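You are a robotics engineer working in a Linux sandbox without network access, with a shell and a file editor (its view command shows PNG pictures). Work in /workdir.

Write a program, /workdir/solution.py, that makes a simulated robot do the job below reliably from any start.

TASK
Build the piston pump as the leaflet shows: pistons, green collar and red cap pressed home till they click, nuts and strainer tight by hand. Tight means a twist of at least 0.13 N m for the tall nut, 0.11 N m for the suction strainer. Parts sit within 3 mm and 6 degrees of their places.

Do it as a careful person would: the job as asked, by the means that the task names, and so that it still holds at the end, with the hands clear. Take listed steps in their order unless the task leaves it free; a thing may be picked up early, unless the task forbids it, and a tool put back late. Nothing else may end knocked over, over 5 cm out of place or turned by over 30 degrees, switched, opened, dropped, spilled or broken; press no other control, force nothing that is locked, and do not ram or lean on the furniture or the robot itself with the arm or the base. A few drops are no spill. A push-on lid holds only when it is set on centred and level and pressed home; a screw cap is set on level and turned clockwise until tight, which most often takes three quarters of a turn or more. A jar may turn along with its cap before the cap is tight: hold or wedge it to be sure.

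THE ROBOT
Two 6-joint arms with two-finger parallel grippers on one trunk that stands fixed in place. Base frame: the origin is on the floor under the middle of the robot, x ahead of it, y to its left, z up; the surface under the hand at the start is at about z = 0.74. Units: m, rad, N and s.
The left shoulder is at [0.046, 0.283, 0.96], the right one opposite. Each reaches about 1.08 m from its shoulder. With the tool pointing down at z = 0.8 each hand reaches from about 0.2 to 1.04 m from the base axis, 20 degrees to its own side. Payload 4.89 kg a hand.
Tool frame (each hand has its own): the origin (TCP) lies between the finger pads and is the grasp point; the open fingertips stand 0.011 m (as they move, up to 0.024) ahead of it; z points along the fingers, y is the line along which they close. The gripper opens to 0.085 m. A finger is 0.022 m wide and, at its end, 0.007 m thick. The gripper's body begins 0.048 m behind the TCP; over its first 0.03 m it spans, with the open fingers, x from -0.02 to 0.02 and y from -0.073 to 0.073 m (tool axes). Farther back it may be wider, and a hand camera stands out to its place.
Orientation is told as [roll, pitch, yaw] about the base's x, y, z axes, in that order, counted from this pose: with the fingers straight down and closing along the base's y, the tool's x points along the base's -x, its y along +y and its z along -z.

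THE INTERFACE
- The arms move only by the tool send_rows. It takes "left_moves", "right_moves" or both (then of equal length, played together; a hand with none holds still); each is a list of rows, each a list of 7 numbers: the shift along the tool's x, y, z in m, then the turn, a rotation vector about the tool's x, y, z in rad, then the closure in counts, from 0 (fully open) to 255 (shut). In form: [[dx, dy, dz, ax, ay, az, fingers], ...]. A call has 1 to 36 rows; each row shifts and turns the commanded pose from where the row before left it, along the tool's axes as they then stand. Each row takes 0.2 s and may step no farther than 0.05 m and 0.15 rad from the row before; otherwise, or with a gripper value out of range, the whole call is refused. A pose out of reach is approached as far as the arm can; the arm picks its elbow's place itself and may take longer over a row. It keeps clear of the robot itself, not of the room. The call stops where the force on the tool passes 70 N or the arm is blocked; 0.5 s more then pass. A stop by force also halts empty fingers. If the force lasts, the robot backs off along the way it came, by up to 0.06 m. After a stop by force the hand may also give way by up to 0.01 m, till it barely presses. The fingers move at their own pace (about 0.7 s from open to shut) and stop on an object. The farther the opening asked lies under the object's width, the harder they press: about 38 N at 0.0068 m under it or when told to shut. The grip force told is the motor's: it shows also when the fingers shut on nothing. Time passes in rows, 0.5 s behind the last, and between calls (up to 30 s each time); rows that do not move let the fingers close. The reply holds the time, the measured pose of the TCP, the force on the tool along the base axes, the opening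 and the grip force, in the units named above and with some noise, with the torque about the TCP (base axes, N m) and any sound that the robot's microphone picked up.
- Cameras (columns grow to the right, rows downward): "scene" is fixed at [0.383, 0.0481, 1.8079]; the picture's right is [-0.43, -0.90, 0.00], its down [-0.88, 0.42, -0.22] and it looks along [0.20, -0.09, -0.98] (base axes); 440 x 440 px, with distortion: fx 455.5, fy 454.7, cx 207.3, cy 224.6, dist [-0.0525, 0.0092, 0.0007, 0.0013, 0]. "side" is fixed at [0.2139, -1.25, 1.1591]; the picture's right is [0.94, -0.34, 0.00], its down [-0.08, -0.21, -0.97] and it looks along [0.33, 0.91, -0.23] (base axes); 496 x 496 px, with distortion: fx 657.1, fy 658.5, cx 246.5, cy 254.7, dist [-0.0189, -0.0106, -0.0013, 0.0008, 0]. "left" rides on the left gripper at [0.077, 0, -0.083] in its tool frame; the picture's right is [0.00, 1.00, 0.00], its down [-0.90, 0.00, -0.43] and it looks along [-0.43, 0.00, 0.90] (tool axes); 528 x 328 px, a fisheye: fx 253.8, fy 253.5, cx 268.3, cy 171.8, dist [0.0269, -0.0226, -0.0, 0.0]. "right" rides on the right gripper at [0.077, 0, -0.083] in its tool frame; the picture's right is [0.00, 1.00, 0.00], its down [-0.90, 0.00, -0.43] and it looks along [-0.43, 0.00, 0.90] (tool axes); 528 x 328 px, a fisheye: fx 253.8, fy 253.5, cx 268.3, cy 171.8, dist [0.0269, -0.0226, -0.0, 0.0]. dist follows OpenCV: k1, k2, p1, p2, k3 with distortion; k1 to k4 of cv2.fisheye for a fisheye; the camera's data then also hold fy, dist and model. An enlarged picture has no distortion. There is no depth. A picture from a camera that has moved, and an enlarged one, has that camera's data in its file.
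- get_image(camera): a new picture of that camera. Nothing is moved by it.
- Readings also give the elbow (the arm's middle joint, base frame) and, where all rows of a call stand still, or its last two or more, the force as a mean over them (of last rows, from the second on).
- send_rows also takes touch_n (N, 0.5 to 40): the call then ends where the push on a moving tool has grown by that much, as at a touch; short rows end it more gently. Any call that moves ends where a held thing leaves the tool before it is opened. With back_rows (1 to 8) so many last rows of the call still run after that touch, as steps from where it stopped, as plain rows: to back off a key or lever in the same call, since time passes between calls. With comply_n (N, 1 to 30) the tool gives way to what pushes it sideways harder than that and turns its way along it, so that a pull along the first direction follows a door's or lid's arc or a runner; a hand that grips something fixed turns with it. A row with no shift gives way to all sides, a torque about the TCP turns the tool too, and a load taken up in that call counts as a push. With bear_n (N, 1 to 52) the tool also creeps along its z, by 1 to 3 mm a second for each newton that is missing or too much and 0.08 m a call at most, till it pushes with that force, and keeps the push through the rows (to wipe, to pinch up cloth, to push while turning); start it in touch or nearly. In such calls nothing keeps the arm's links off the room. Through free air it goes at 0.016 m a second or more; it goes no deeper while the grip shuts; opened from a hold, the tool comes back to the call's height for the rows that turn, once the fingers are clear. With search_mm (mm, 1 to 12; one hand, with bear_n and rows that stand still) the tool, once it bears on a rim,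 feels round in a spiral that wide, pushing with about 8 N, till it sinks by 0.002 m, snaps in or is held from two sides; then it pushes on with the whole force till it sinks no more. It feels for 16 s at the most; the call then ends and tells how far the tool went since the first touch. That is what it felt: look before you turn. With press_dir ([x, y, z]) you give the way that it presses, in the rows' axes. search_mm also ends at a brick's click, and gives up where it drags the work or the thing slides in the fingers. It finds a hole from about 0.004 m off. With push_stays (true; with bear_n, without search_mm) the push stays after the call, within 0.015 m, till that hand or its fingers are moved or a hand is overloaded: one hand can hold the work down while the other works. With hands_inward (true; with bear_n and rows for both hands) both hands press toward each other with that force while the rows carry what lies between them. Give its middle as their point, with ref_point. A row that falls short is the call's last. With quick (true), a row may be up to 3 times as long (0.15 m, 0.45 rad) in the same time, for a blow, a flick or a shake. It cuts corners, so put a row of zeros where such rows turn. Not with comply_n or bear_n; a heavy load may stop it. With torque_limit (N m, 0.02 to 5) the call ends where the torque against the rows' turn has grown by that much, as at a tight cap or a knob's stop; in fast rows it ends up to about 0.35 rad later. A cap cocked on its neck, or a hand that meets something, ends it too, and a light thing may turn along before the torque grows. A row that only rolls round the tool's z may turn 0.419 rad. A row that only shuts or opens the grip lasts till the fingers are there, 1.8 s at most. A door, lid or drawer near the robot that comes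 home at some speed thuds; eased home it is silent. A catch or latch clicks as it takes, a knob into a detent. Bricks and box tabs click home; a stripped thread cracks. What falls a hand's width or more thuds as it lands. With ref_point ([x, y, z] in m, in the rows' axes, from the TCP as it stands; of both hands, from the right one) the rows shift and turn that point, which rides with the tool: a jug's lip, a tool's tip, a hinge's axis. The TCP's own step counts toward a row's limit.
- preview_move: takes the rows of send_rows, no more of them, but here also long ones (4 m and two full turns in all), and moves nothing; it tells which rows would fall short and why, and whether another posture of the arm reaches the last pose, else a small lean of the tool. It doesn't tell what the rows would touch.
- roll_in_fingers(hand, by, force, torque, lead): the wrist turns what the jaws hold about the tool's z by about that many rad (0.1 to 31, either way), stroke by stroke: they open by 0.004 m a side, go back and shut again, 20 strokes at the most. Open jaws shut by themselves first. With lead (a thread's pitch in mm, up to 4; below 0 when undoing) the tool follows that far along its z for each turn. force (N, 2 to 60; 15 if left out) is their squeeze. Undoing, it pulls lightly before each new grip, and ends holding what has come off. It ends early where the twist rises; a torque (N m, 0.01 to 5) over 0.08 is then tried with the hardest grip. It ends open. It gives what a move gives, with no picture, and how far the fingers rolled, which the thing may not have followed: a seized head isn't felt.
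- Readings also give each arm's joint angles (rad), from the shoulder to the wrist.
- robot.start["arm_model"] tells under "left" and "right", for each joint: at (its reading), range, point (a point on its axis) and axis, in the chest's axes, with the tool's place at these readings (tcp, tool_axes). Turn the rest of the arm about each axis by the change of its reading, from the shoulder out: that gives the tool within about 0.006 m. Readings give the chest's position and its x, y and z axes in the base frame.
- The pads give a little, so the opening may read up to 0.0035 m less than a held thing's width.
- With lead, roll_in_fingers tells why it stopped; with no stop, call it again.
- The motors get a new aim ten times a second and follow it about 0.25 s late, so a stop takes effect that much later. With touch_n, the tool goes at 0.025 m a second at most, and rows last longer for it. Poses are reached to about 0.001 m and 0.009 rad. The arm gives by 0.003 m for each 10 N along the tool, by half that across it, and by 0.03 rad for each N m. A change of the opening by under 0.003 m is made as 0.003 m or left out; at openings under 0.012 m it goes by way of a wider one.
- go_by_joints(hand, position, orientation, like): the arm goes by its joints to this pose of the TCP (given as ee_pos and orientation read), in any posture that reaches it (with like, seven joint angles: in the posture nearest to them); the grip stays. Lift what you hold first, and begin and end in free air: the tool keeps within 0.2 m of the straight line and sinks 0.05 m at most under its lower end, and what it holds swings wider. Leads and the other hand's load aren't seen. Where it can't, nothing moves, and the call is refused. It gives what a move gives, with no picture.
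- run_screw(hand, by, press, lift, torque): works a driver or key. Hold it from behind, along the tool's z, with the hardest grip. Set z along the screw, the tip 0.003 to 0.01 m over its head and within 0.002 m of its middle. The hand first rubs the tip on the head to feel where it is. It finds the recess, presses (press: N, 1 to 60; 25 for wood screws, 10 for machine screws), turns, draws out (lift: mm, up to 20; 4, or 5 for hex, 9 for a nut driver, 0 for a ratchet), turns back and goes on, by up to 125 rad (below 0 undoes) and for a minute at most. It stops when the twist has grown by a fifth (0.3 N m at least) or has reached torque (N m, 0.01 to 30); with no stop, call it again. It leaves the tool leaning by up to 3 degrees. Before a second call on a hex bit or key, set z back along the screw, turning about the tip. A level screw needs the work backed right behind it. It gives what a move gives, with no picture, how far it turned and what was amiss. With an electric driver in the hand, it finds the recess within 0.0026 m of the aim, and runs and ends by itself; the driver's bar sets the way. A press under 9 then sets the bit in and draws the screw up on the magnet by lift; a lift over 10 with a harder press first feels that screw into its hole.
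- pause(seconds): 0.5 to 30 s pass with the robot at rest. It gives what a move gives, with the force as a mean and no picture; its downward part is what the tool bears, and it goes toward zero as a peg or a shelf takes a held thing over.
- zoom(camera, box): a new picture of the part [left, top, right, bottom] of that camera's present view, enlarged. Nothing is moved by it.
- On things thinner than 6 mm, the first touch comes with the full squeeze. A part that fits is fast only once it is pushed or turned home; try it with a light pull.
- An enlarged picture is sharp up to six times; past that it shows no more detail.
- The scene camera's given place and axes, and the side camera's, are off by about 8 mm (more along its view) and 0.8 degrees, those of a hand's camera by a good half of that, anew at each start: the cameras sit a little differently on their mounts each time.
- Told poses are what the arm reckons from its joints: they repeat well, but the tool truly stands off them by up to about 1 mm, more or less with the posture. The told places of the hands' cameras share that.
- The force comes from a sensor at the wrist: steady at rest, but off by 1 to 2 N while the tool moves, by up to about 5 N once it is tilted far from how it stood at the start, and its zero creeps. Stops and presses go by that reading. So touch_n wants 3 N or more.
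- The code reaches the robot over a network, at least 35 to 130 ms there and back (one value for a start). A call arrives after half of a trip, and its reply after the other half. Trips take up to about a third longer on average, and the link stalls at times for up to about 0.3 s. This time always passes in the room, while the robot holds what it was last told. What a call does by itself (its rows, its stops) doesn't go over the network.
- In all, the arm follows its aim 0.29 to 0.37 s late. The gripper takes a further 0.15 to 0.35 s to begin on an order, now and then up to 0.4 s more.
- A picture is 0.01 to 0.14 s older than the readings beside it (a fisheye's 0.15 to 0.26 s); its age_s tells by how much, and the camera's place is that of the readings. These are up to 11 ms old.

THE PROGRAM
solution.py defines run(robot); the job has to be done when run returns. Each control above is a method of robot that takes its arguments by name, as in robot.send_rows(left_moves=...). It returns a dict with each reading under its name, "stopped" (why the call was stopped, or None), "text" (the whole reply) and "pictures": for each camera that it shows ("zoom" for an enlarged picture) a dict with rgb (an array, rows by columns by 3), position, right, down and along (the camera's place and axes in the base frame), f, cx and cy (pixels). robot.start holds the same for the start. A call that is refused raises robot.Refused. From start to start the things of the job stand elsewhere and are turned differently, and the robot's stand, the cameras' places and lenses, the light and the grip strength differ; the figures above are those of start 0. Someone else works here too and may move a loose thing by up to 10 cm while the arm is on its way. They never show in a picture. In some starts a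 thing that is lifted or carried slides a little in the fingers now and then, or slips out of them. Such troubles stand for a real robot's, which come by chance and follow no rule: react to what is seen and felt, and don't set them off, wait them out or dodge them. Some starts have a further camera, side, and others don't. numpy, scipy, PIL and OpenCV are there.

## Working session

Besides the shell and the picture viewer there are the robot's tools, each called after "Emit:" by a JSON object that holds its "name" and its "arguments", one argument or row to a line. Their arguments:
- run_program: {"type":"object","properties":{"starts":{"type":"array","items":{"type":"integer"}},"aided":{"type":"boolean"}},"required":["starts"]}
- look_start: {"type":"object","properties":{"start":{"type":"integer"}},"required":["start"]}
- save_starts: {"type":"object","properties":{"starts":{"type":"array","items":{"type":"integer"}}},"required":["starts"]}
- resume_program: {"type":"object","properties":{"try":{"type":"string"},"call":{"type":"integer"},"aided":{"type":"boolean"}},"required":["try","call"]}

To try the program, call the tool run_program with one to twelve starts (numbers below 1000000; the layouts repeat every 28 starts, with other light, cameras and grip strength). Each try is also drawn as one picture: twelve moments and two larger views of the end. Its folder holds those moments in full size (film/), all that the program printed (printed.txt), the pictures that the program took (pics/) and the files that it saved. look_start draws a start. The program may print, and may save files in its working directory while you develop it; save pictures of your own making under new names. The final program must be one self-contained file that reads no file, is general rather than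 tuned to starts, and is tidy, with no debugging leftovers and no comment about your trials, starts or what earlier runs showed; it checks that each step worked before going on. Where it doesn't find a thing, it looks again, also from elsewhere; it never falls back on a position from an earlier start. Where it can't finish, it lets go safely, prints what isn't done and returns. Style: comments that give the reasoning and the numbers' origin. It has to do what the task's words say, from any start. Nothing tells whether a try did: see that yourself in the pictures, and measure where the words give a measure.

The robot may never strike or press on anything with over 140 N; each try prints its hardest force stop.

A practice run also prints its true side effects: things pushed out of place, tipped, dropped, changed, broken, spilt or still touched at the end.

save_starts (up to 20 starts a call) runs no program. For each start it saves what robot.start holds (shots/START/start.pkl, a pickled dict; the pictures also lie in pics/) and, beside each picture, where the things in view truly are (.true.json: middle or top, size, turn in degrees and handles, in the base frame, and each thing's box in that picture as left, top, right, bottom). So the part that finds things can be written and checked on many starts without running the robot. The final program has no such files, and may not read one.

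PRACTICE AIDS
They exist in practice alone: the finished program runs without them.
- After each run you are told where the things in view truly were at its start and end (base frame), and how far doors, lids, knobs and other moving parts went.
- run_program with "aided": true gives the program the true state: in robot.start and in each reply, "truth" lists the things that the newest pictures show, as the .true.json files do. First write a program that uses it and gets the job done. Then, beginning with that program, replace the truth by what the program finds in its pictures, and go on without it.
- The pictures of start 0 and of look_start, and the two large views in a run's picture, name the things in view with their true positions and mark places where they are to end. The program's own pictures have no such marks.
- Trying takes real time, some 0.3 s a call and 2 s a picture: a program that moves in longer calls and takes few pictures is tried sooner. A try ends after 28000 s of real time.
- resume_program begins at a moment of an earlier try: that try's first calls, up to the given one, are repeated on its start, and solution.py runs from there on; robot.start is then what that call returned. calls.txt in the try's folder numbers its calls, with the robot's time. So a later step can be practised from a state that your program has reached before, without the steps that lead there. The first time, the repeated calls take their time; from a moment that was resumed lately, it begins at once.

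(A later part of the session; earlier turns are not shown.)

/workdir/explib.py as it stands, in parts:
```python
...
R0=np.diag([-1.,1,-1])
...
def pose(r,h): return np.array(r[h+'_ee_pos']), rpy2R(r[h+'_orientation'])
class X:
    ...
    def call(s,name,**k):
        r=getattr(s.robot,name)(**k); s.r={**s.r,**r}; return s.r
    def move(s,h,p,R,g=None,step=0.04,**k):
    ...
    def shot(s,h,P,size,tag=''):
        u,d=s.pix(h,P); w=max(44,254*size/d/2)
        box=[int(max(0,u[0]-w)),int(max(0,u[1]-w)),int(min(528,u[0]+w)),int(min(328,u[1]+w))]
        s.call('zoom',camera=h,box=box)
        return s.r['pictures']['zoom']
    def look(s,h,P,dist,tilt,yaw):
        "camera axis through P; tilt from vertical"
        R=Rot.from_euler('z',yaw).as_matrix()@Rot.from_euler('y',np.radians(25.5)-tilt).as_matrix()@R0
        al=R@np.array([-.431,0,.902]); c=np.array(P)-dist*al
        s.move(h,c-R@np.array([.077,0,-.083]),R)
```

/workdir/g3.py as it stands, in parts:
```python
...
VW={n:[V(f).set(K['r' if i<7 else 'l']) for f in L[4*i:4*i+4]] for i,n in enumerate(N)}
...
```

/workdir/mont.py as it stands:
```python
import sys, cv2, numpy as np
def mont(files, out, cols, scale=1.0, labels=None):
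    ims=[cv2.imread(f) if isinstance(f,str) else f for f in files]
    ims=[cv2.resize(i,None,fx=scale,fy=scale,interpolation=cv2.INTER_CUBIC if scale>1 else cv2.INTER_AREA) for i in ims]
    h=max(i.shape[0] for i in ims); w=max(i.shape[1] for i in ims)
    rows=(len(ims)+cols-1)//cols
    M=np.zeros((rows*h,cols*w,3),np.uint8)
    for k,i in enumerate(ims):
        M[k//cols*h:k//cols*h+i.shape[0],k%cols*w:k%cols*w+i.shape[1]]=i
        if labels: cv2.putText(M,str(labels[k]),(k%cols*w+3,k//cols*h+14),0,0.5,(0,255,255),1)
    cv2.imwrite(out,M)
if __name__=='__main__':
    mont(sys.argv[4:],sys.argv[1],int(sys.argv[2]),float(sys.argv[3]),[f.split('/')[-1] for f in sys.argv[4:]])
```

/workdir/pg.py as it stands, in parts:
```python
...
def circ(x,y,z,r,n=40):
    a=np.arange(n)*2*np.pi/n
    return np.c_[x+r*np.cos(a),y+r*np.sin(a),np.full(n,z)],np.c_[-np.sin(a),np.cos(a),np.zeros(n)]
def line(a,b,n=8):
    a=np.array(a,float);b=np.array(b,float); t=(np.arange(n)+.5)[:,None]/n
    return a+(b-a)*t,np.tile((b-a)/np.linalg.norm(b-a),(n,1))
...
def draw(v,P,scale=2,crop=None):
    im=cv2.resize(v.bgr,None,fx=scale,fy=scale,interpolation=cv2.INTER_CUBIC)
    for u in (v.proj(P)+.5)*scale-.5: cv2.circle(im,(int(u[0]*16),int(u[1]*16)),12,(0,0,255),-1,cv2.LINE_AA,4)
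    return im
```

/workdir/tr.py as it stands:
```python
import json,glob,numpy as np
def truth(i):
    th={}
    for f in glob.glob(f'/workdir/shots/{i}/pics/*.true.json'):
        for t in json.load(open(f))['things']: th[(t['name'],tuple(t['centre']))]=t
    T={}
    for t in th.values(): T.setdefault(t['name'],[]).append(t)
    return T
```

View /workdir/v/a.png

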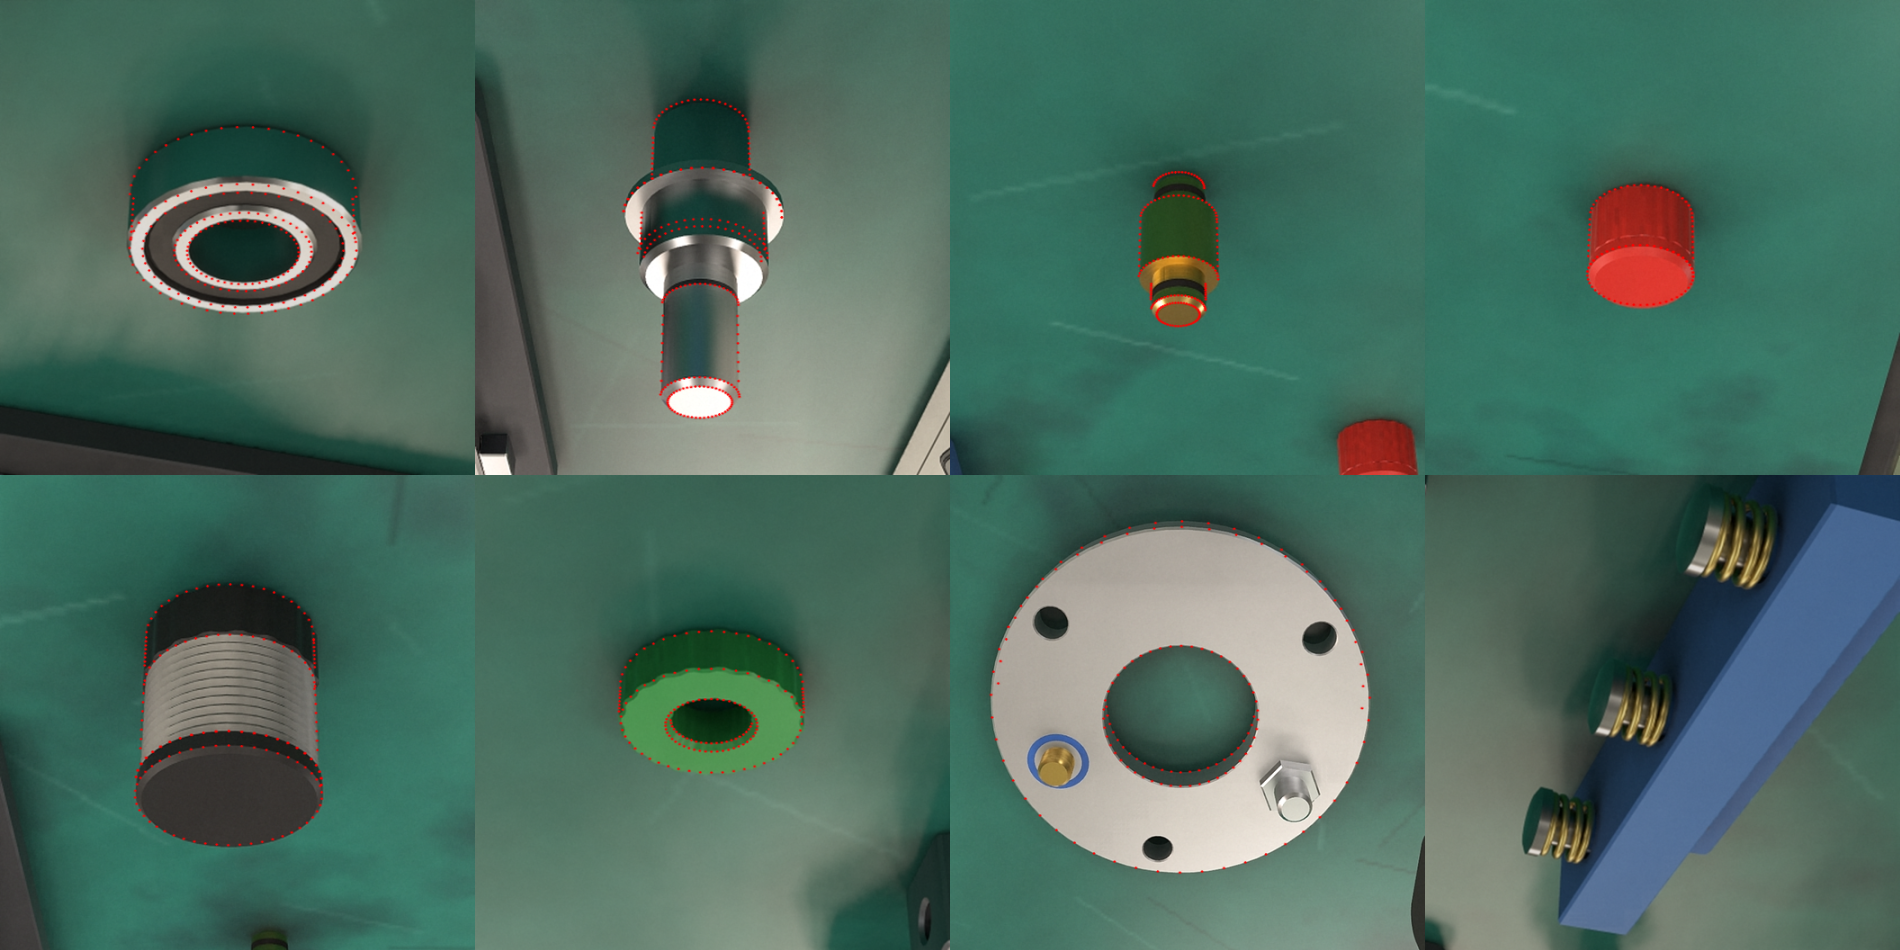

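```bash
cd /workdir; cat > g4.py <<'E'
from g3 import *
def rz(a): return Rot.from_euler('z',a).as_matrix()
def run(name,x,mk,z0,show=1,views=None,fix=(),first=(16,12,8,6)):
    views=views or VW[name]; x={k:v/1e3 for k,v in x.items()}
    def model(x,v):
        R=rz(x['a']); t=np.array([x['x'],x['y'],z0]); P,T=cat(mk(x,R.T@(v.p-t))); return P@R.T+t,T@R.T
    x=fit(views,model,x,['x','y','a'],first,False)
    x=fit(views,model,x,[k for k in x if k not in fix],(8,6,4,3,3,2,2))
    print(name,{k:round(float(v)*1e3,1) for k,v in x.items()})
    v=views[show]; return draw(v,model(x,v)[0],1)
def poly(p,n=8): return [line(p[i],p[(i+1)%len(p)],n) for i in range(len(p))]
def cx(x,y,z,r,n=30):
    P,T=circ(0,0,0,r,n); return P[:,[2,0,1]]+[x,y,z],T[:,[2,0,1]]
if __name__=='__main__':
  o=[]
  def el(x,eye):
    a,b,z=x['l'],x['w'],x['z']
    l=poly([(a,b,z),(-a,b,z),(-a,-b,z),(a,-b,z)])+[circ(x['px'],0,z,x['pr']),circ(x['px'],0,x['pz2'],x['pr2'])]+[circ(x['dx'],s*x['dy'],z,x['dr'],20) for s in(1,-1)]
    if eye[0]<-.05: l+=[cx(-x['fx'],0,x['bz'],x['br']),cx(-x['fx']+.001,0,x['bz'],x['br2'])]
    return l
  v=VW['el'][0]
  o+=[run('el',dict(x=476.7,y=3,a=np.radians(-33)*1e3,l=15.5,w=14.5,z=26,px=-5,pr=6.2,pr2=5.2,pz2=25,dx=9.5,dy=8.5,dr=3.5,fx=16,bz=18,br=5,br2=4.2),el,.7389,3,fix=('fx',))]
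  def ring(x,eye):
    l=[circ(0,0,x['z'],x['R'],60),circ(0,0,x['z'],x['r'])]
    for a in(60,-60,192): l+=[circ(x['hR']*np.cos(np.radians(a)),x['hR']*np.sin(np.radians(a)),x['z'],x['hr'],20)]
    l+=[circ(x['bx'],x['by'],x['z'],x['b1']),circ(x['bx'],x['by'],x['z'],x['b2']),circ(x['bx'],x['by'],x['nz'],x['nr'],20),circ(x['cx'],x['cy'],x['cz'],x['cr'],20),sil(x['cx'],x['cy'],.02,.028,x['cs'],eye),sil(x['bx'],x['by'],.014,.02,x['ns'],eye)]
    return l
  o+=[run('ring',dict(x=726,y=-550.6,a=np.radians(-69)*1e3,z=12,R=66,r=27,hR=55,hr=5.6,bx=47,by=0,b1=11,b2=8.5,nz=22,nr=5,cx=-23.5,cy=41,cz=29,cr=5,cs=6,ns=6),ring,.7405,3,first=(8,6))]
  def nut(x,eye):
    k=x['af']/np.cos(np.pi/6)
    return poly([(k*np.cos(i*np.pi/3),k*np.sin(i*np.pi/3),x['z']) for i in range(6)])+[circ(0,0,x['z'],x['r1']),circ(0,0,x['z2'],x['r2'])]
  o+=[run('nut',dict(x=600.7,y=-426,a=np.radians(-82)*1e3,af=8.5,z=28,r1=6,r2=5,z2=27),nut,.7405,1)]
  o+=[VW['nut'][0].bgr]
  def rack(x,eye):
    a,b,z=x['l'],x['w'],x['z']
    l=poly([(a,b,z),(-a,b,z),(-a,-b,z),(a,-b,z)],20)+[line((x['fx'],-.05,x['fz']),(x['fx'],.05,x['fz']),20)]
    if eye[0]<-.05: l+=[line((-x['bx'],-.05,0),(-x['bx'],.05,0),20)]
    for k in(-1,0,1):
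        for q in('h0','h1'):
            P,T=cx(-x[q],k*x['sp'],x['pz'],x['pr']); m=P[:,2]>x['pz']*0+ (P[:,2].mean()+1e-4); l+=[(P[m],T[m])]
    return l
  v=VW['rack'][0]
  o+=[run('rack',dict(x=693.5,y=70.5,a=0,l=8,w=68,z=32,fx=28,fz=6,bx=8,h0=21,h1=18.5,sp=46,pz=17.5,pr=7),rack,.7389,1,views=VW['rack']+VW['piston'])]
  def tray(x,eye):
    a,b,z=x['l'],x['w'],x['z']
    l=poly([(a,b,z),(-a,b,z),(-a,-b,z),(a,-b,z)],20)
    for k in(-1,0,1): l+=[circ(x['hx'],k*x['sp'],z,x['hr'],20),circ(x['px'],k*x['sp'],x['pz'],x['pr'],20),circ(x['px'],k*x['sp'],x['qz'],x['qr'],20)]
    return l+[circ(x['cx'],x['cy'],z,x['cr'])]
  o+=[run('tray',dict(x=604,y=-380.7,a=0,l=72,w=70,z=16,hx=47,sp=46,hr=5.3,px=-50,pz=31,pr=3.7,qz=24,qr=7,cx=-4,cy=40,cr=10.2),tray,.7405,1)]
  o+=[VW['piston'][0].bgr,VW['piston'][1].bgr]
  mont(o,'v/a.png',4,.9)
E
time python3 g4.py
```

```text
inl 0.61 med 0.42
el {'x': 476.4, 'y': 3.0, 'a': -597.3, 'l': 16.1, 'w': 14.3, 'z': 25.7, 'px': -6.2, 'pr': 6.2, 'pr2': 5.2, 'pz2': 24.7, 'dx': 9.0, 'dy': 8.5, 'dr': 3.3, 'fx': 16.0, 'bz': 15.3, 'br': 4.4, 'br2': 3.3}
inl 0.79 med 0.27
ring {'x': 725.9, 'y': -550.9, 'a': -1201.8, 'z': 12.2, 'R': 65.7, 'r': 27.0, 'hR': 54.9, 'hr': 5.6, 'bx': 46.9, 'by': 0.2, 'b1': 11.0, 'b2': 8.4, 'nz': 21.3, 'nr': 4.7, 'cx': -24.1, 'cy': 40.4, 'cz': 30.4, 'cr': 5.6, 'cs': 5.3, 'ns': 5.9}
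inl 0.78 med 0.34
nut {'x': 600.5, 'y': -425.9, 'a': -1435.5, 'af': 8.5, 'z': 27.1, 'r1': 5.2, 'r2': 5.2, 'z2': 27.4}
inl 0.42 med 0.4
rack {'x': 694.9, 'y': 70.4, 'a': -2.0, 'l': 8.0, 'w': 68.2, 'z': 27.7, 'fx': 27.0, 'fz': 4.8, 'bx': 8.9, 'h0': 22.7, 'h1': 20.3, 'sp': 45.4, 'pz': 19.0, 'pr': 5.3}
inl 0.87 med 0.24
tray {'x': 604.0, 'y': -380.9, 'a': -2.9, 'l': 75.1, 'w': 73.2, 'z': 15.0, 'hx': 48.1, 'sp': 48.2, 'hr': 5.2, 'px': -52.2, 'pz': 27.3, 'pr': 4.2, 'qz': 23.8, 'qr': 7.5, 'cx': -4.1, 'cy': 42.1, 'cr': 10.2}
real	0m2.824s
user	0m2.739s
sys	0m0.191s
```

View /workdir/v/a.png

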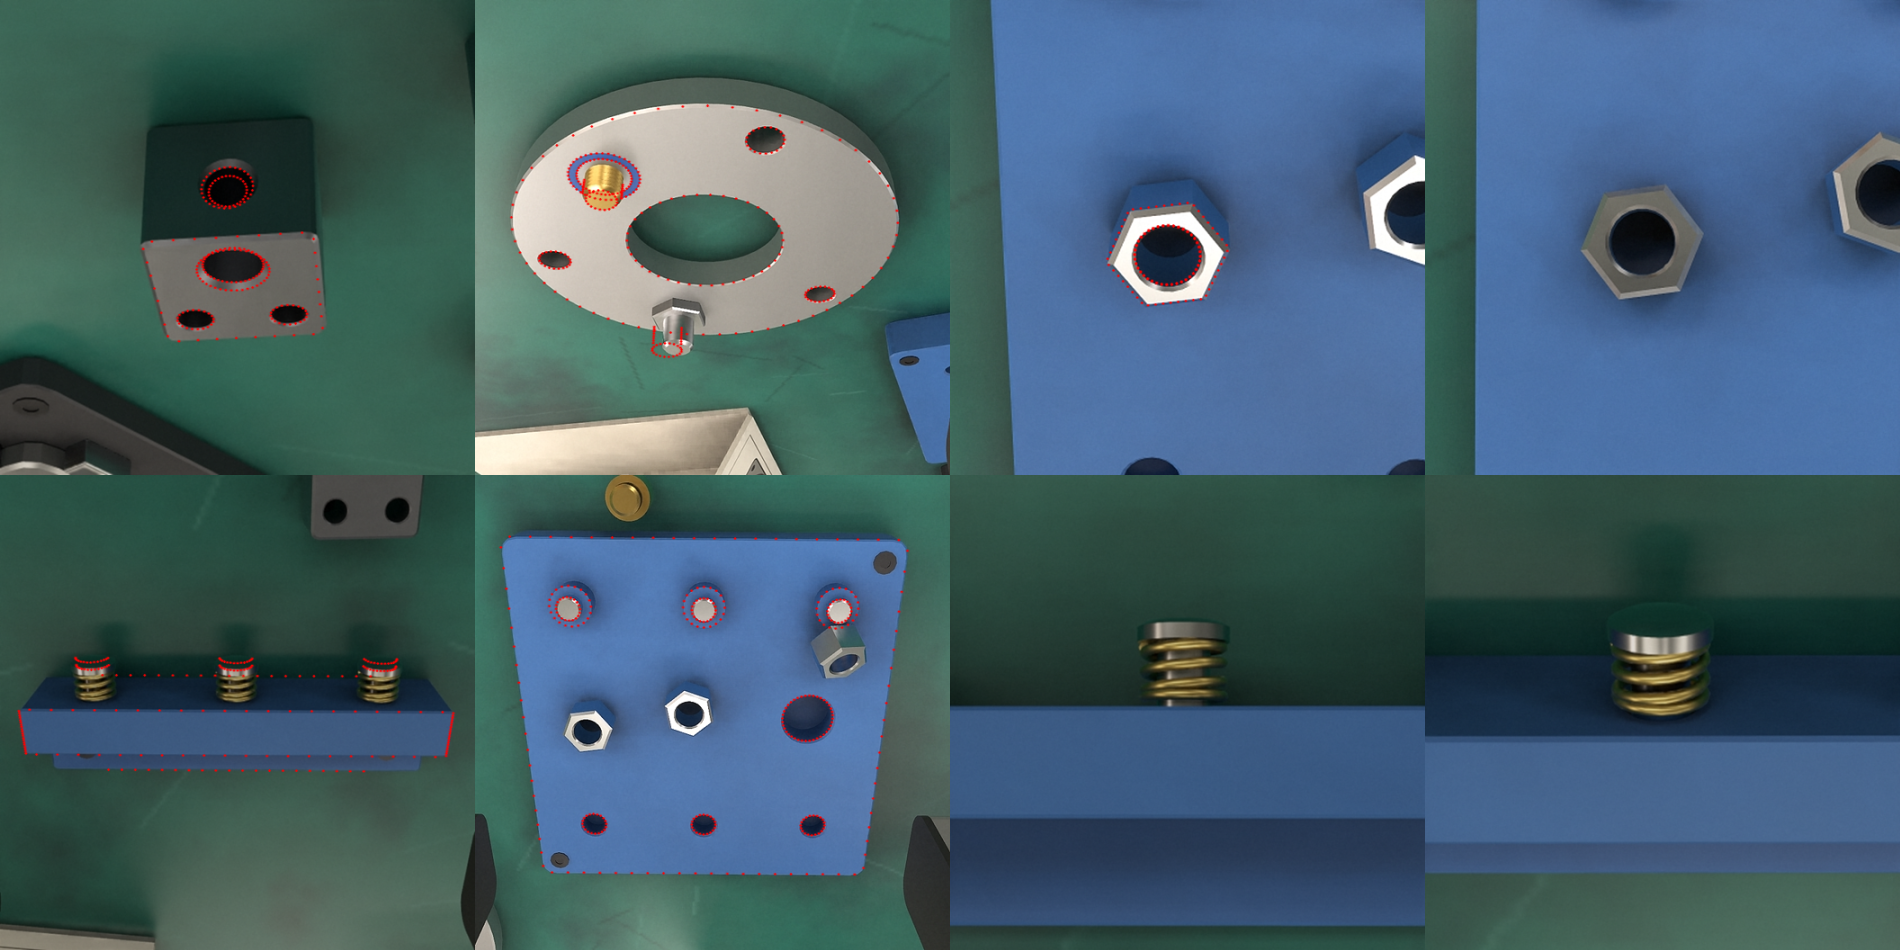

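```bash
cd /workdir; python3 - <<'E'
from tr import *
D={}
for i in range(28):
    T=truth(i); c=np.array([t['centre'] for t in T['sprung piston']]).mean(0)-[.1,.235,0]
    for n,l in T.items():
        for t in l: D.setdefault(n,[]).append((np.array(t['centre'])-c)[:2])
    P=np.array([t['centre'][:2] for n,l in T.items() for t in l if n not in('sprung piston',)])
    d=np.linalg.norm(P[:,None]-P[None],axis=2)+np.eye(len(P)); D.setdefault('mind',[]).append([d.min(),0])
for n,l in D.items(): print(n,np.min(l,0).round(3),np.max(l,0).round(3))
E
cat > main.py <<'E'
def run(robot):
    x=X(robot)
    T={}
    for t in robot.start['truth']: T.setdefault(t['name'],[]).append(t)
    H=np.array([t['centre'] for t in T['sprung piston']]).mean(0)-[.1,.235,0]; H[2]=.74
    idx=[]
    def rec(tag,h):
        p=x.r['pictures']['zoom']; idx.append((tag,h,{k:v for k,v in x.r.items() if k not in('pictures','text','truth','arm_model')},p))
    park={'left':[.4,.55,1.05],'right':[.4,-.55,1.05]}
    x.move('left',park['left'],R0)
    for h in('right','left'):
        if h=='right':
            x.move(h,[.56,-.1,1.11],R0); x.call('pause',seconds=.5); x.call('zoom',camera=h,box=[148,0,388,240]); rec('wide',h)
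        for yaw,tilt,d in ((0,25.5,.24),(0,0,.24),(75,25.5,.22),(0,35,.32),(-75,25.5,.22)):
            x.look(h,H+[0,0,.03],d,np.radians(tilt),np.radians(yaw))
            x.call('pause',seconds=0.5); x.shot(h,H+[0,0,.03],0.19); rec('cal',h)
        x.move(h,pose(x.r,h)[0]*[1,1,0]+[0,0,1.0],R0)
        for dy in ((-.12,-.38) if h=='right' else (.08,.28)):
            for dx in (-.14,.02):
                x.move(h,[H[0]+dx+.03,H[1]+dy,1.06],R0); x.call('pause',seconds=.5); x.call('zoom',camera=h,box=[168,0,368,200]); rec('survey',h)
        for n,l in T.items():
            for t in l[:1 if n in('sprung piston','pump element') else 3]:
                c=np.array(t['centre'])
                if (c[1]>H[1])!=(h=='left'): continue
                if n=='transfer tube' and t is not l[0] and t['tilt']==0: continue
                p=pose(x.r,h)[0]
                if p[2]<.89: x.move(h,[p[0],p[1],.9],R0)
                x.move(h,[c[0],c[1],.9],R0)
                x.move(h,[c[0],c[1],t['foot_top_z'][1]+(.12 if n=='collector ring' else .08)],R0); x.call('pause',seconds=.5)
                x.shot(h,c,.18 if n=='collector ring' else .085); rec(t,h)
        x.move(h,pose(x.r,h)[0]*[1,1,0]+[0,0,1.0],R0)
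        x.move(h,park[h],R0)
    pickle.dump((H,T,idx),open('data.pkl','wb'))
E
cat explib.py main.py > solution.py
```

```text
main bearing [-0.168 -0.133] [0.172 0.377]
camshaft [-0.21  -0.424] [0.178 0.174]
cam bearing [-0.185 -0.069] [0.175 0.404]
pump element [-0.168  0.043] [0.101 0.341]
transfer tube [-0.213 -0.469] [0.252 0.163]
collector ring [-0.111 -0.495] [ 0.21  -0.374]
sprung piston [0.1   0.189] [0.1   0.281]
tall nut [-0.047 -0.263] [ 0.062 -0.166]
mind [0.034 0.   ] [0.065 0.   ]
```

Emit:
{"name": "run_program", "arguments": {
  "starts": [11,12,25,27],
  "aided": true
}}

```text
start 11: the program ran to its end; ended at 133 s after 112 calls; force stops 0; side effects: none; picture: runs/010_start11/film.png
truly, at the start (base frame, m): main bearing middle [0.653, -0.077, 0.746], turned 103.0 degrees; camshaft middle [0.349, -0.098, 0.772], turned 97.0 degrees; cam bearing middle [0.591, 0.072, 0.747], turned 80.0 degrees; pump element middle [0.553, 0.145, 0.753], turned 173.0 degrees; transfer tube middle [0.417, 0.006, 0.747], turned -101.0 degrees; pump element middle [0.437, 0.068, 0.753], turned -169.0 degrees; transfer tube middle [0.368, -0.208, 0.755], turned 165.0 degrees; pump element middle [0.56, 0.269, 0.753], turned -145.0 degrees; transfer tube middle [0.453, -0.465, 0.755], turned 83.0 degrees; collector ring middle [0.601, -0.447, 0.755], turned -110.0 degrees; sprung piston middle [0.635, 0.216, 0.758], turned -90.0 degrees; tall nut middle [0.569, -0.247, 0.762], turned -70.0 degrees; sprung piston middle [0.635, 0.17, 0.758], turned -90.0 degrees; tall nut middle [0.55, -0.291, 0.762], turned -105.0 degrees; sprung piston middle [0.635, 0.124, 0.758], turned -90.0 degrees; tall nut middle [0.503, -0.328, 0.77], turned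 -90.0 degrees
truly, at the end (base frame, m): main bearing middle [0.653, -0.077, 0.746], turned 103.0 degrees; camshaft middle [0.349, -0.098, 0.772], turned 97.0 degrees; cam bearing middle [0.591, 0.072, 0.747], turned 80.0 degrees; pump element middle [0.553, 0.145, 0.753], turned 173.0 degrees; transfer tube middle [0.417, 0.006, 0.747], turned -101.0 degrees; pump element middle [0.437, 0.068, 0.753], turned -169.0 degrees; transfer tube middle [0.368, -0.208, 0.755], turned 165.0 degrees; pump element middle [0.56, 0.269, 0.753], turned -145.0 degrees; transfer tube middle [0.453, -0.465, 0.755], turned 83.0 degrees; collector ring middle [0.601, -0.447, 0.755], turned -110.0 degrees; sprung piston middle [0.635, 0.216, 0.758], turned -90.0 degrees; tall nut middle [0.569, -0.247, 0.762], turned -70.0 degrees; sprung piston middle [0.635, 0.17, 0.758], turned -90.0 degrees; tall nut middle [0.55, -0.291, 0.762], turned -105.0 degrees; sprung piston middle [0.635, 0.124, 0.758], turned -90.0 degrees; tall nut middle [0.503, -0.328, 0.77], turned -90.0 degrees

start 12: the program ran to its end; ended at 136 s after 112 calls; force stops 0; side effects: none; picture: runs/010_start12/film.png
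truly, at the start (base frame, m): main bearing middle [0.472, 0.132, 0.746], turned 180.0 degrees; camshaft middle [0.661, 0.059, 0.772], turned -30.0 degrees; cam bearing middle [0.497, 0.043, 0.747], turned 176.0 degrees; pump element middle [0.6, 0.025, 0.753], turned 144.0 degrees; transfer tube middle [0.515, -0.141, 0.755], turned -167.0 degrees; pump element middle [0.502, -0.016, 0.753], turned -172.0 degrees; transfer tube middle [0.476, -0.223, 0.755], turned 125.0 degrees; pump element middle [0.61, 0.184, 0.753], turned 156.0 degrees; transfer tube middle [0.762, -0.237, 0.755], turned -156.0 degrees; collector ring middle [0.751, -0.507, 0.755], turned -137.0 degrees; sprung piston middle [0.735, 0.166, 0.758], turned -90.0 degrees; tall nut middle [0.591, -0.292, 0.766], turned -88.0 degrees; sprung piston middle [0.735, 0.12, 0.758], turned -90.0 degrees; tall nut middle [0.685, -0.336, 0.762], turned -118.0 degrees; sprung piston middle [0.735, 0.074, 0.758], turned -90.0 degrees; tall nut middle [0.648, -0.353, 0.762], turned -98.0 degrees
truly, at the end (base frame, m): main bearing middle [0.472, 0.132, 0.746], turned 180.0 degrees; camshaft middle [0.661, 0.059, 0.772], turned -30.0 degrees; cam bearing middle [0.497, 0.043, 0.747], turned 176.0 degrees; pump element middle [0.6, 0.025, 0.753], turned 144.0 degrees; transfer tube middle [0.515, -0.141, 0.755], turned -167.0 degrees; pump element middle [0.502, -0.016, 0.753], turned -172.0 degrees; transfer tube middle [0.476, -0.223, 0.755], turned 125.0 degrees; pump element middle [0.61, 0.184, 0.753], turned 156.0 degrees; transfer tube middle [0.762, -0.237, 0.755], turned -156.0 degrees; collector ring middle [0.751, -0.507, 0.755], turned -137.0 degrees; sprung piston middle [0.735, 0.166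, 0.758], turned -90.0 degrees; tall nut middle [0.591, -0.292, 0.766], turned -88.0 degrees; sprung piston middle [0.735, 0.12, 0.758], turned -90.0 degrees; tall nut middle [0.685, -0.336, 0.762], turned -118.0 degrees; sprung piston middle [0.735, 0.074, 0.758], turned -90.0 degrees; tall nut middle [0.648, -0.353, 0.762], turned -98.0 degrees

start 25: the program ran to its end; ended at 127 s after 112 calls; force stops 0; side effects: none; picture: runs/010_start25/film.png
truly, at the start (base frame, m): main bearing middle [0.349, -0.013, 0.746], turned 15.0 degrees; camshaft middle [0.623, -0.038, 0.772], turned 171.0 degrees; cam bearing middle [0.456, 0.339, 0.747], turned 47.0 degrees; pump element middle [0.536, 0.12, 0.753], turned -154.0 degrees; transfer tube middle [0.639, 0.012, 0.755], turned -159.0 degrees; pump element middle [0.334, 0.135, 0.753], turned 180.0 degrees; transfer tube middle [0.64, -0.284, 0.755], turned -71.0 degrees; pump element middle [0.399, 0.136, 0.753], turned -175.0 degrees; transfer tube middle [0.347, -0.131, 0.755], turned -87.0 degrees; collector ring middle [0.474, -0.56, 0.755], turned -18.0 degrees; sprung piston middle [0.585, 0.216, 0.758], turned -90.0 degrees; tall nut middle [0.516, -0.271, 0.762], turned -73.0 degrees; sprung piston middle [0.585, 0.17, 0.758], turned -90.0 degrees; tall nut middle [0.454, -0.233, 0.77], turned -96.0 degrees; sprung piston middle [0.585, 0.124, 0.758], turned -90.0 degrees; tall nut middle [0.456, -0.296, 0.766], turned -98.0 degrees
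truly, at the end (base frame, m): main bearing middle [0.349, -0.013, 0.746], turned 15.0 degrees; camshaft middle [0.623, -0.038, 0.772], turned 171.0 degrees; cam bearing middle [0.456, 0.339, 0.747], turned 47.0 degrees; pump element middle [0.536, 0.12, 0.753], turned -154.0 degrees; transfer tube middle [0.639, 0.012, 0.755], turned -159.0 degrees; pump element middle [0.334, 0.135, 0.753], turned 180.0 degrees; transfer tube middle [0.64, -0.284, 0.755], turned -71.0 degrees; pump element middle [0.399, 0.136, 0.753], turned -175.0 degrees; transfer tube middle [0.347, -0.131, 0.755], turned -87.0 degrees; collector ring middle [0.474, -0.56, 0.755], turned -18.0 degrees; sprung piston middle [0.585, 0.216, 0.758], turned -90.0 degrees; tall nut middle [0.516, -0.271, 0.762], turned -73.0 degrees; sprung piston middle [0.585, 0.17, 0.758], turned -90.0 degrees; tall nut middle [0.454, -0.233, 0.77], turned -96.0 degrees; sprung piston middle [0.585, 0.124, 0.758], turned -90.0 degrees; tall nut middle [0.456, -0.296, 0.766], turned -98.0 degrees

start 27: the program ran to its end; ended at 135 s after 112 calls; force stops 0; side effects: none; picture: runs/010_start27/film.png
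truly, at the start (base frame, m): main bearing middle [0.58, -0.066, 0.746], turned -83.0 degrees; camshaft middle [0.805, -0.368, 0.772], turned -139.0 degrees; cam bearing middle [0.614, 0.022, 0.747], turned -122.0 degrees; pump element middle [0.713, -0.008, 0.753], turned 146.0 degrees; transfer tube middle [0.616, -0.593, 0.755], turned 4.0 degrees; pump element middle [0.693, -0.084, 0.753], turned -141.0 degrees; transfer tube middle [0.515, -0.3, 0.755], turned 166.0 degrees; pump element middle [0.607, 0.092, 0.753], turned 163.0 degrees; transfer tube middle [0.819, -0.272, 0.755], turned 15.0 degrees; collector ring middle [0.895, -0.648, 0.755], turned 122.0 degrees; sprung piston middle [0.785, 0.066, 0.758], turned -90.0 degrees; tall nut middle [0.723, -0.392, 0.762], turned -81.0 degrees; sprung piston middle [0.785, 0.02, 0.758], turned -90.0 degrees; tall nut middle [0.68, -0.422, 0.762], turned -112.0 degrees; sprung piston middle [0.785, -0.026, 0.758], turned -90.0 degrees; tall nut middle [0.726, -0.441, 0.762], turned -89.0 degrees
truly, at the end (base frame, m): main bearing middle [0.58, -0.066, 0.746], turned -83.0 degrees; camshaft middle [0.805, -0.368, 0.772], turned -139.0 degrees; cam bearing middle [0.614, 0.022, 0.747], turned -122.0 degrees; pump element middle [0.713, -0.008, 0.753], turned 146.0 degrees; transfer tube middle [0.616, -0.593, 0.755], turned 4.0 degrees; pump element middle [0.693, -0.084, 0.753], turned -141.0 degrees; transfer tube middle [0.515, -0.3, 0.755], turned 166.0 degrees; pump element middle [0.607, 0.092, 0.753], turned 163.0 degrees; transfer tube middle [0.819, -0.272, 0.755], turned 15.0 degrees; collector ring middle [0.895, -0.648, 0.755], turned 122.0 degrees; sprung piston middle [0.785, 0.066,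 0.758], turned -90.0 degrees; tall nut middle [0.723, -0.392, 0.762], turned -81.0 degrees; sprung piston middle [0.785, 0.02, 0.758], turned -90.0 degrees; tall nut middle [0.68, -0.422, 0.762], turned -112.0 degrees; sprung piston middle [0.785, -0.026, 0.758], turned -90.0 degrees; tall nut middle [0.726, -0.441, 0.762], turned -89.0 degrees
move left [ 0.7186 -0.215   0.9019] err mm [-44.3   1.1   0.1] [-0.0071 -0.3231 -0.    ] None 82.2
move left [ 0.735 -0.135  1.06 ] err mm [-27.    0.4  -1. ] [0.    0.    0.005] None 102.5
```

```bash
cd /workdir; ls runs runs/010*; df -h . | tail -1
```

```text
runs:
003_start1
004_start2
005_start2
006_start2
007_start2
008_start2
009_start2
010_start11
010_start12
010_start25
010_start27

runs/010_start11:
calls.txt
data.pkl
film
film.png
pics
printed.txt
solution.py

runs/010_start12:
calls.txt
data.pkl
film
film.png
pics
printed.txt
solution.py

runs/010_start25:
calls.txt
data.pkl
film
film.png
pics
printed.txt
solution.py

runs/010_start27:
calls.txt
data.pkl
film
film.png
pics
printed.txt
solution.py
/dev/vda        252G  1.7G   80G   3% /
```

```bash
cd /workdir; python3 - <<'E'
from tr import *
B={'L':np.array([.06,.42]),'R':np.array([.06,-.42])}
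for i in range(28):
    T=truth(i); c=(np.array([t['centre'] for t in T['sprung piston']]).mean(0)-[.1,.235,0])[:2]
    d=lambda p,h: round(float(np.linalg.norm(np.array(p)[:2]-B[h])),2)
    far=[(n[:6],d(t['centre'],'R')) for n,l in T.items() for t in l if d(t['centre'],'R')>.885]
    print(i,c.round(3),'L',d(c+[.05,0],'L'),d(c+[-.025,-.044],'L'),'R',d(c+[.05,0],'R'),'R-far',far if d(c+[.05,0],'L')>.86 else len(far), 'minR',min(d(t['centre'],'R') for l in T.values() for t in l))
E
python3 - <<'E'
import pickle,cv2
from mont import mont
o=[]
for s in (11,25,27):
    H,T,idx=pickle.load(open(f'runs/010_start{s}/data.pkl','rb'))
    o+=[i[3]['rgb'][...,::-1] for i in idx if i[0] in('wide','survey')][:9 if s==11 else 5 if s==25 else 1]
mont(o,'v/a.png',5,.7)
E
```

```text
0 [ 0.635 -0.015] L 0.76 0.73 R 0.74 R-far 5 minR 0.5
1 [ 0.635 -0.215] L 0.89 0.87 R 0.66 R-far [] minR 0.37
2 [ 0.585 -0.165] L 0.82 0.8 R 0.63 R-far 0 minR 0.43
3 [ 0.535 -0.115] L 0.75 0.73 R 0.61 R-far 0 minR 0.34
4 [ 0.585 -0.065] L 0.75 0.73 R 0.68 R-far 1 minR 0.44
5 [ 0.585 -0.115] L 0.79 0.77 R 0.65 R-far 0 minR 0.37
6 [ 0.735 -0.215] L 0.96 0.94 R 0.75 R-far [('sprung', 0.91), ('sprung', 0.89)] minR 0.51
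7 [ 0.685 -0.115] L 0.86 0.83 R 0.74 R-far 2 minR 0.52
8 [ 0.585 -0.065] L 0.75 0.73 R 0.68 R-far 1 minR 0.34
9 [ 0.685 -0.065] L 0.83 0.8 R 0.76 R-far 4 minR 0.5
10 [ 0.585 -0.215] L 0.86 0.84 R 0.61 R-far 0 minR 0.45
11 [ 0.535 -0.065] L 0.71 0.69 R 0.63 R-far 0 minR 0.37
12 [ 0.635 -0.115] L 0.82 0.8 R 0.7 R-far 1 minR 0.46
13 [ 0.535 -0.065] L 0.71 0.69 R 0.63 R-far 0 minR 0.44
14 [ 0.535 -0.015] L 0.68 0.66 R 0.66 R-far 1 minR 0.38
15 [ 0.635 -0.115] L 0.82 0.8 R 0.7 R-far 1 minR 0.52
16 [ 0.685 -0.065] L 0.83 0.8 R 0.76 R-far 3 minR 0.52
17 [ 0.535 -0.165] L 0.79 0.77 R 0.58 R-far 0 minR 0.37
18 [ 0.685 -0.065] L 0.83 0.8 R 0.76 R-far 4 minR 0.57
19 [ 0.635 -0.165] L 0.86 0.84 R 0.68 R-far 0 minR 0.45
20 [ 0.685 -0.015] L 0.8 0.77 R 0.79 R-far 3 minR 0.53
21 [ 0.685 -0.015] L 0.8 0.77 R 0.79 R-far 5 minR 0.49
22 [0.785 0.035] L 0.87 0.82 R 0.9 R-far [('main b', 0.93), ('cam be', 0.92), ('pump e', 0.9), ('pump e', 1.0), ('sprung', 1.11), ('sprung', 1.08), ('sprung', 1.05)] minR 0.64
23 [ 0.735 -0.215] L 0.96 0.94 R 0.75 R-far [('main b', 0.92), ('sprung', 0.91), ('sprung', 0.89)] minR 0.54
24 [ 0.585 -0.065] L 0.75 0.73 R 0.68 R-far 2 minR 0.4
25 [ 0.485 -0.065] L 0.68 0.66 R 0.59 R-far 0 minR 0.41
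26 [ 0.635 -0.115] L 0.82 0.8 R 0.7 R-far 1 minR 0.38
27 [ 0.685 -0.215] L 0.93 0.91 R 0.71 R-far [] minR 0.47
```

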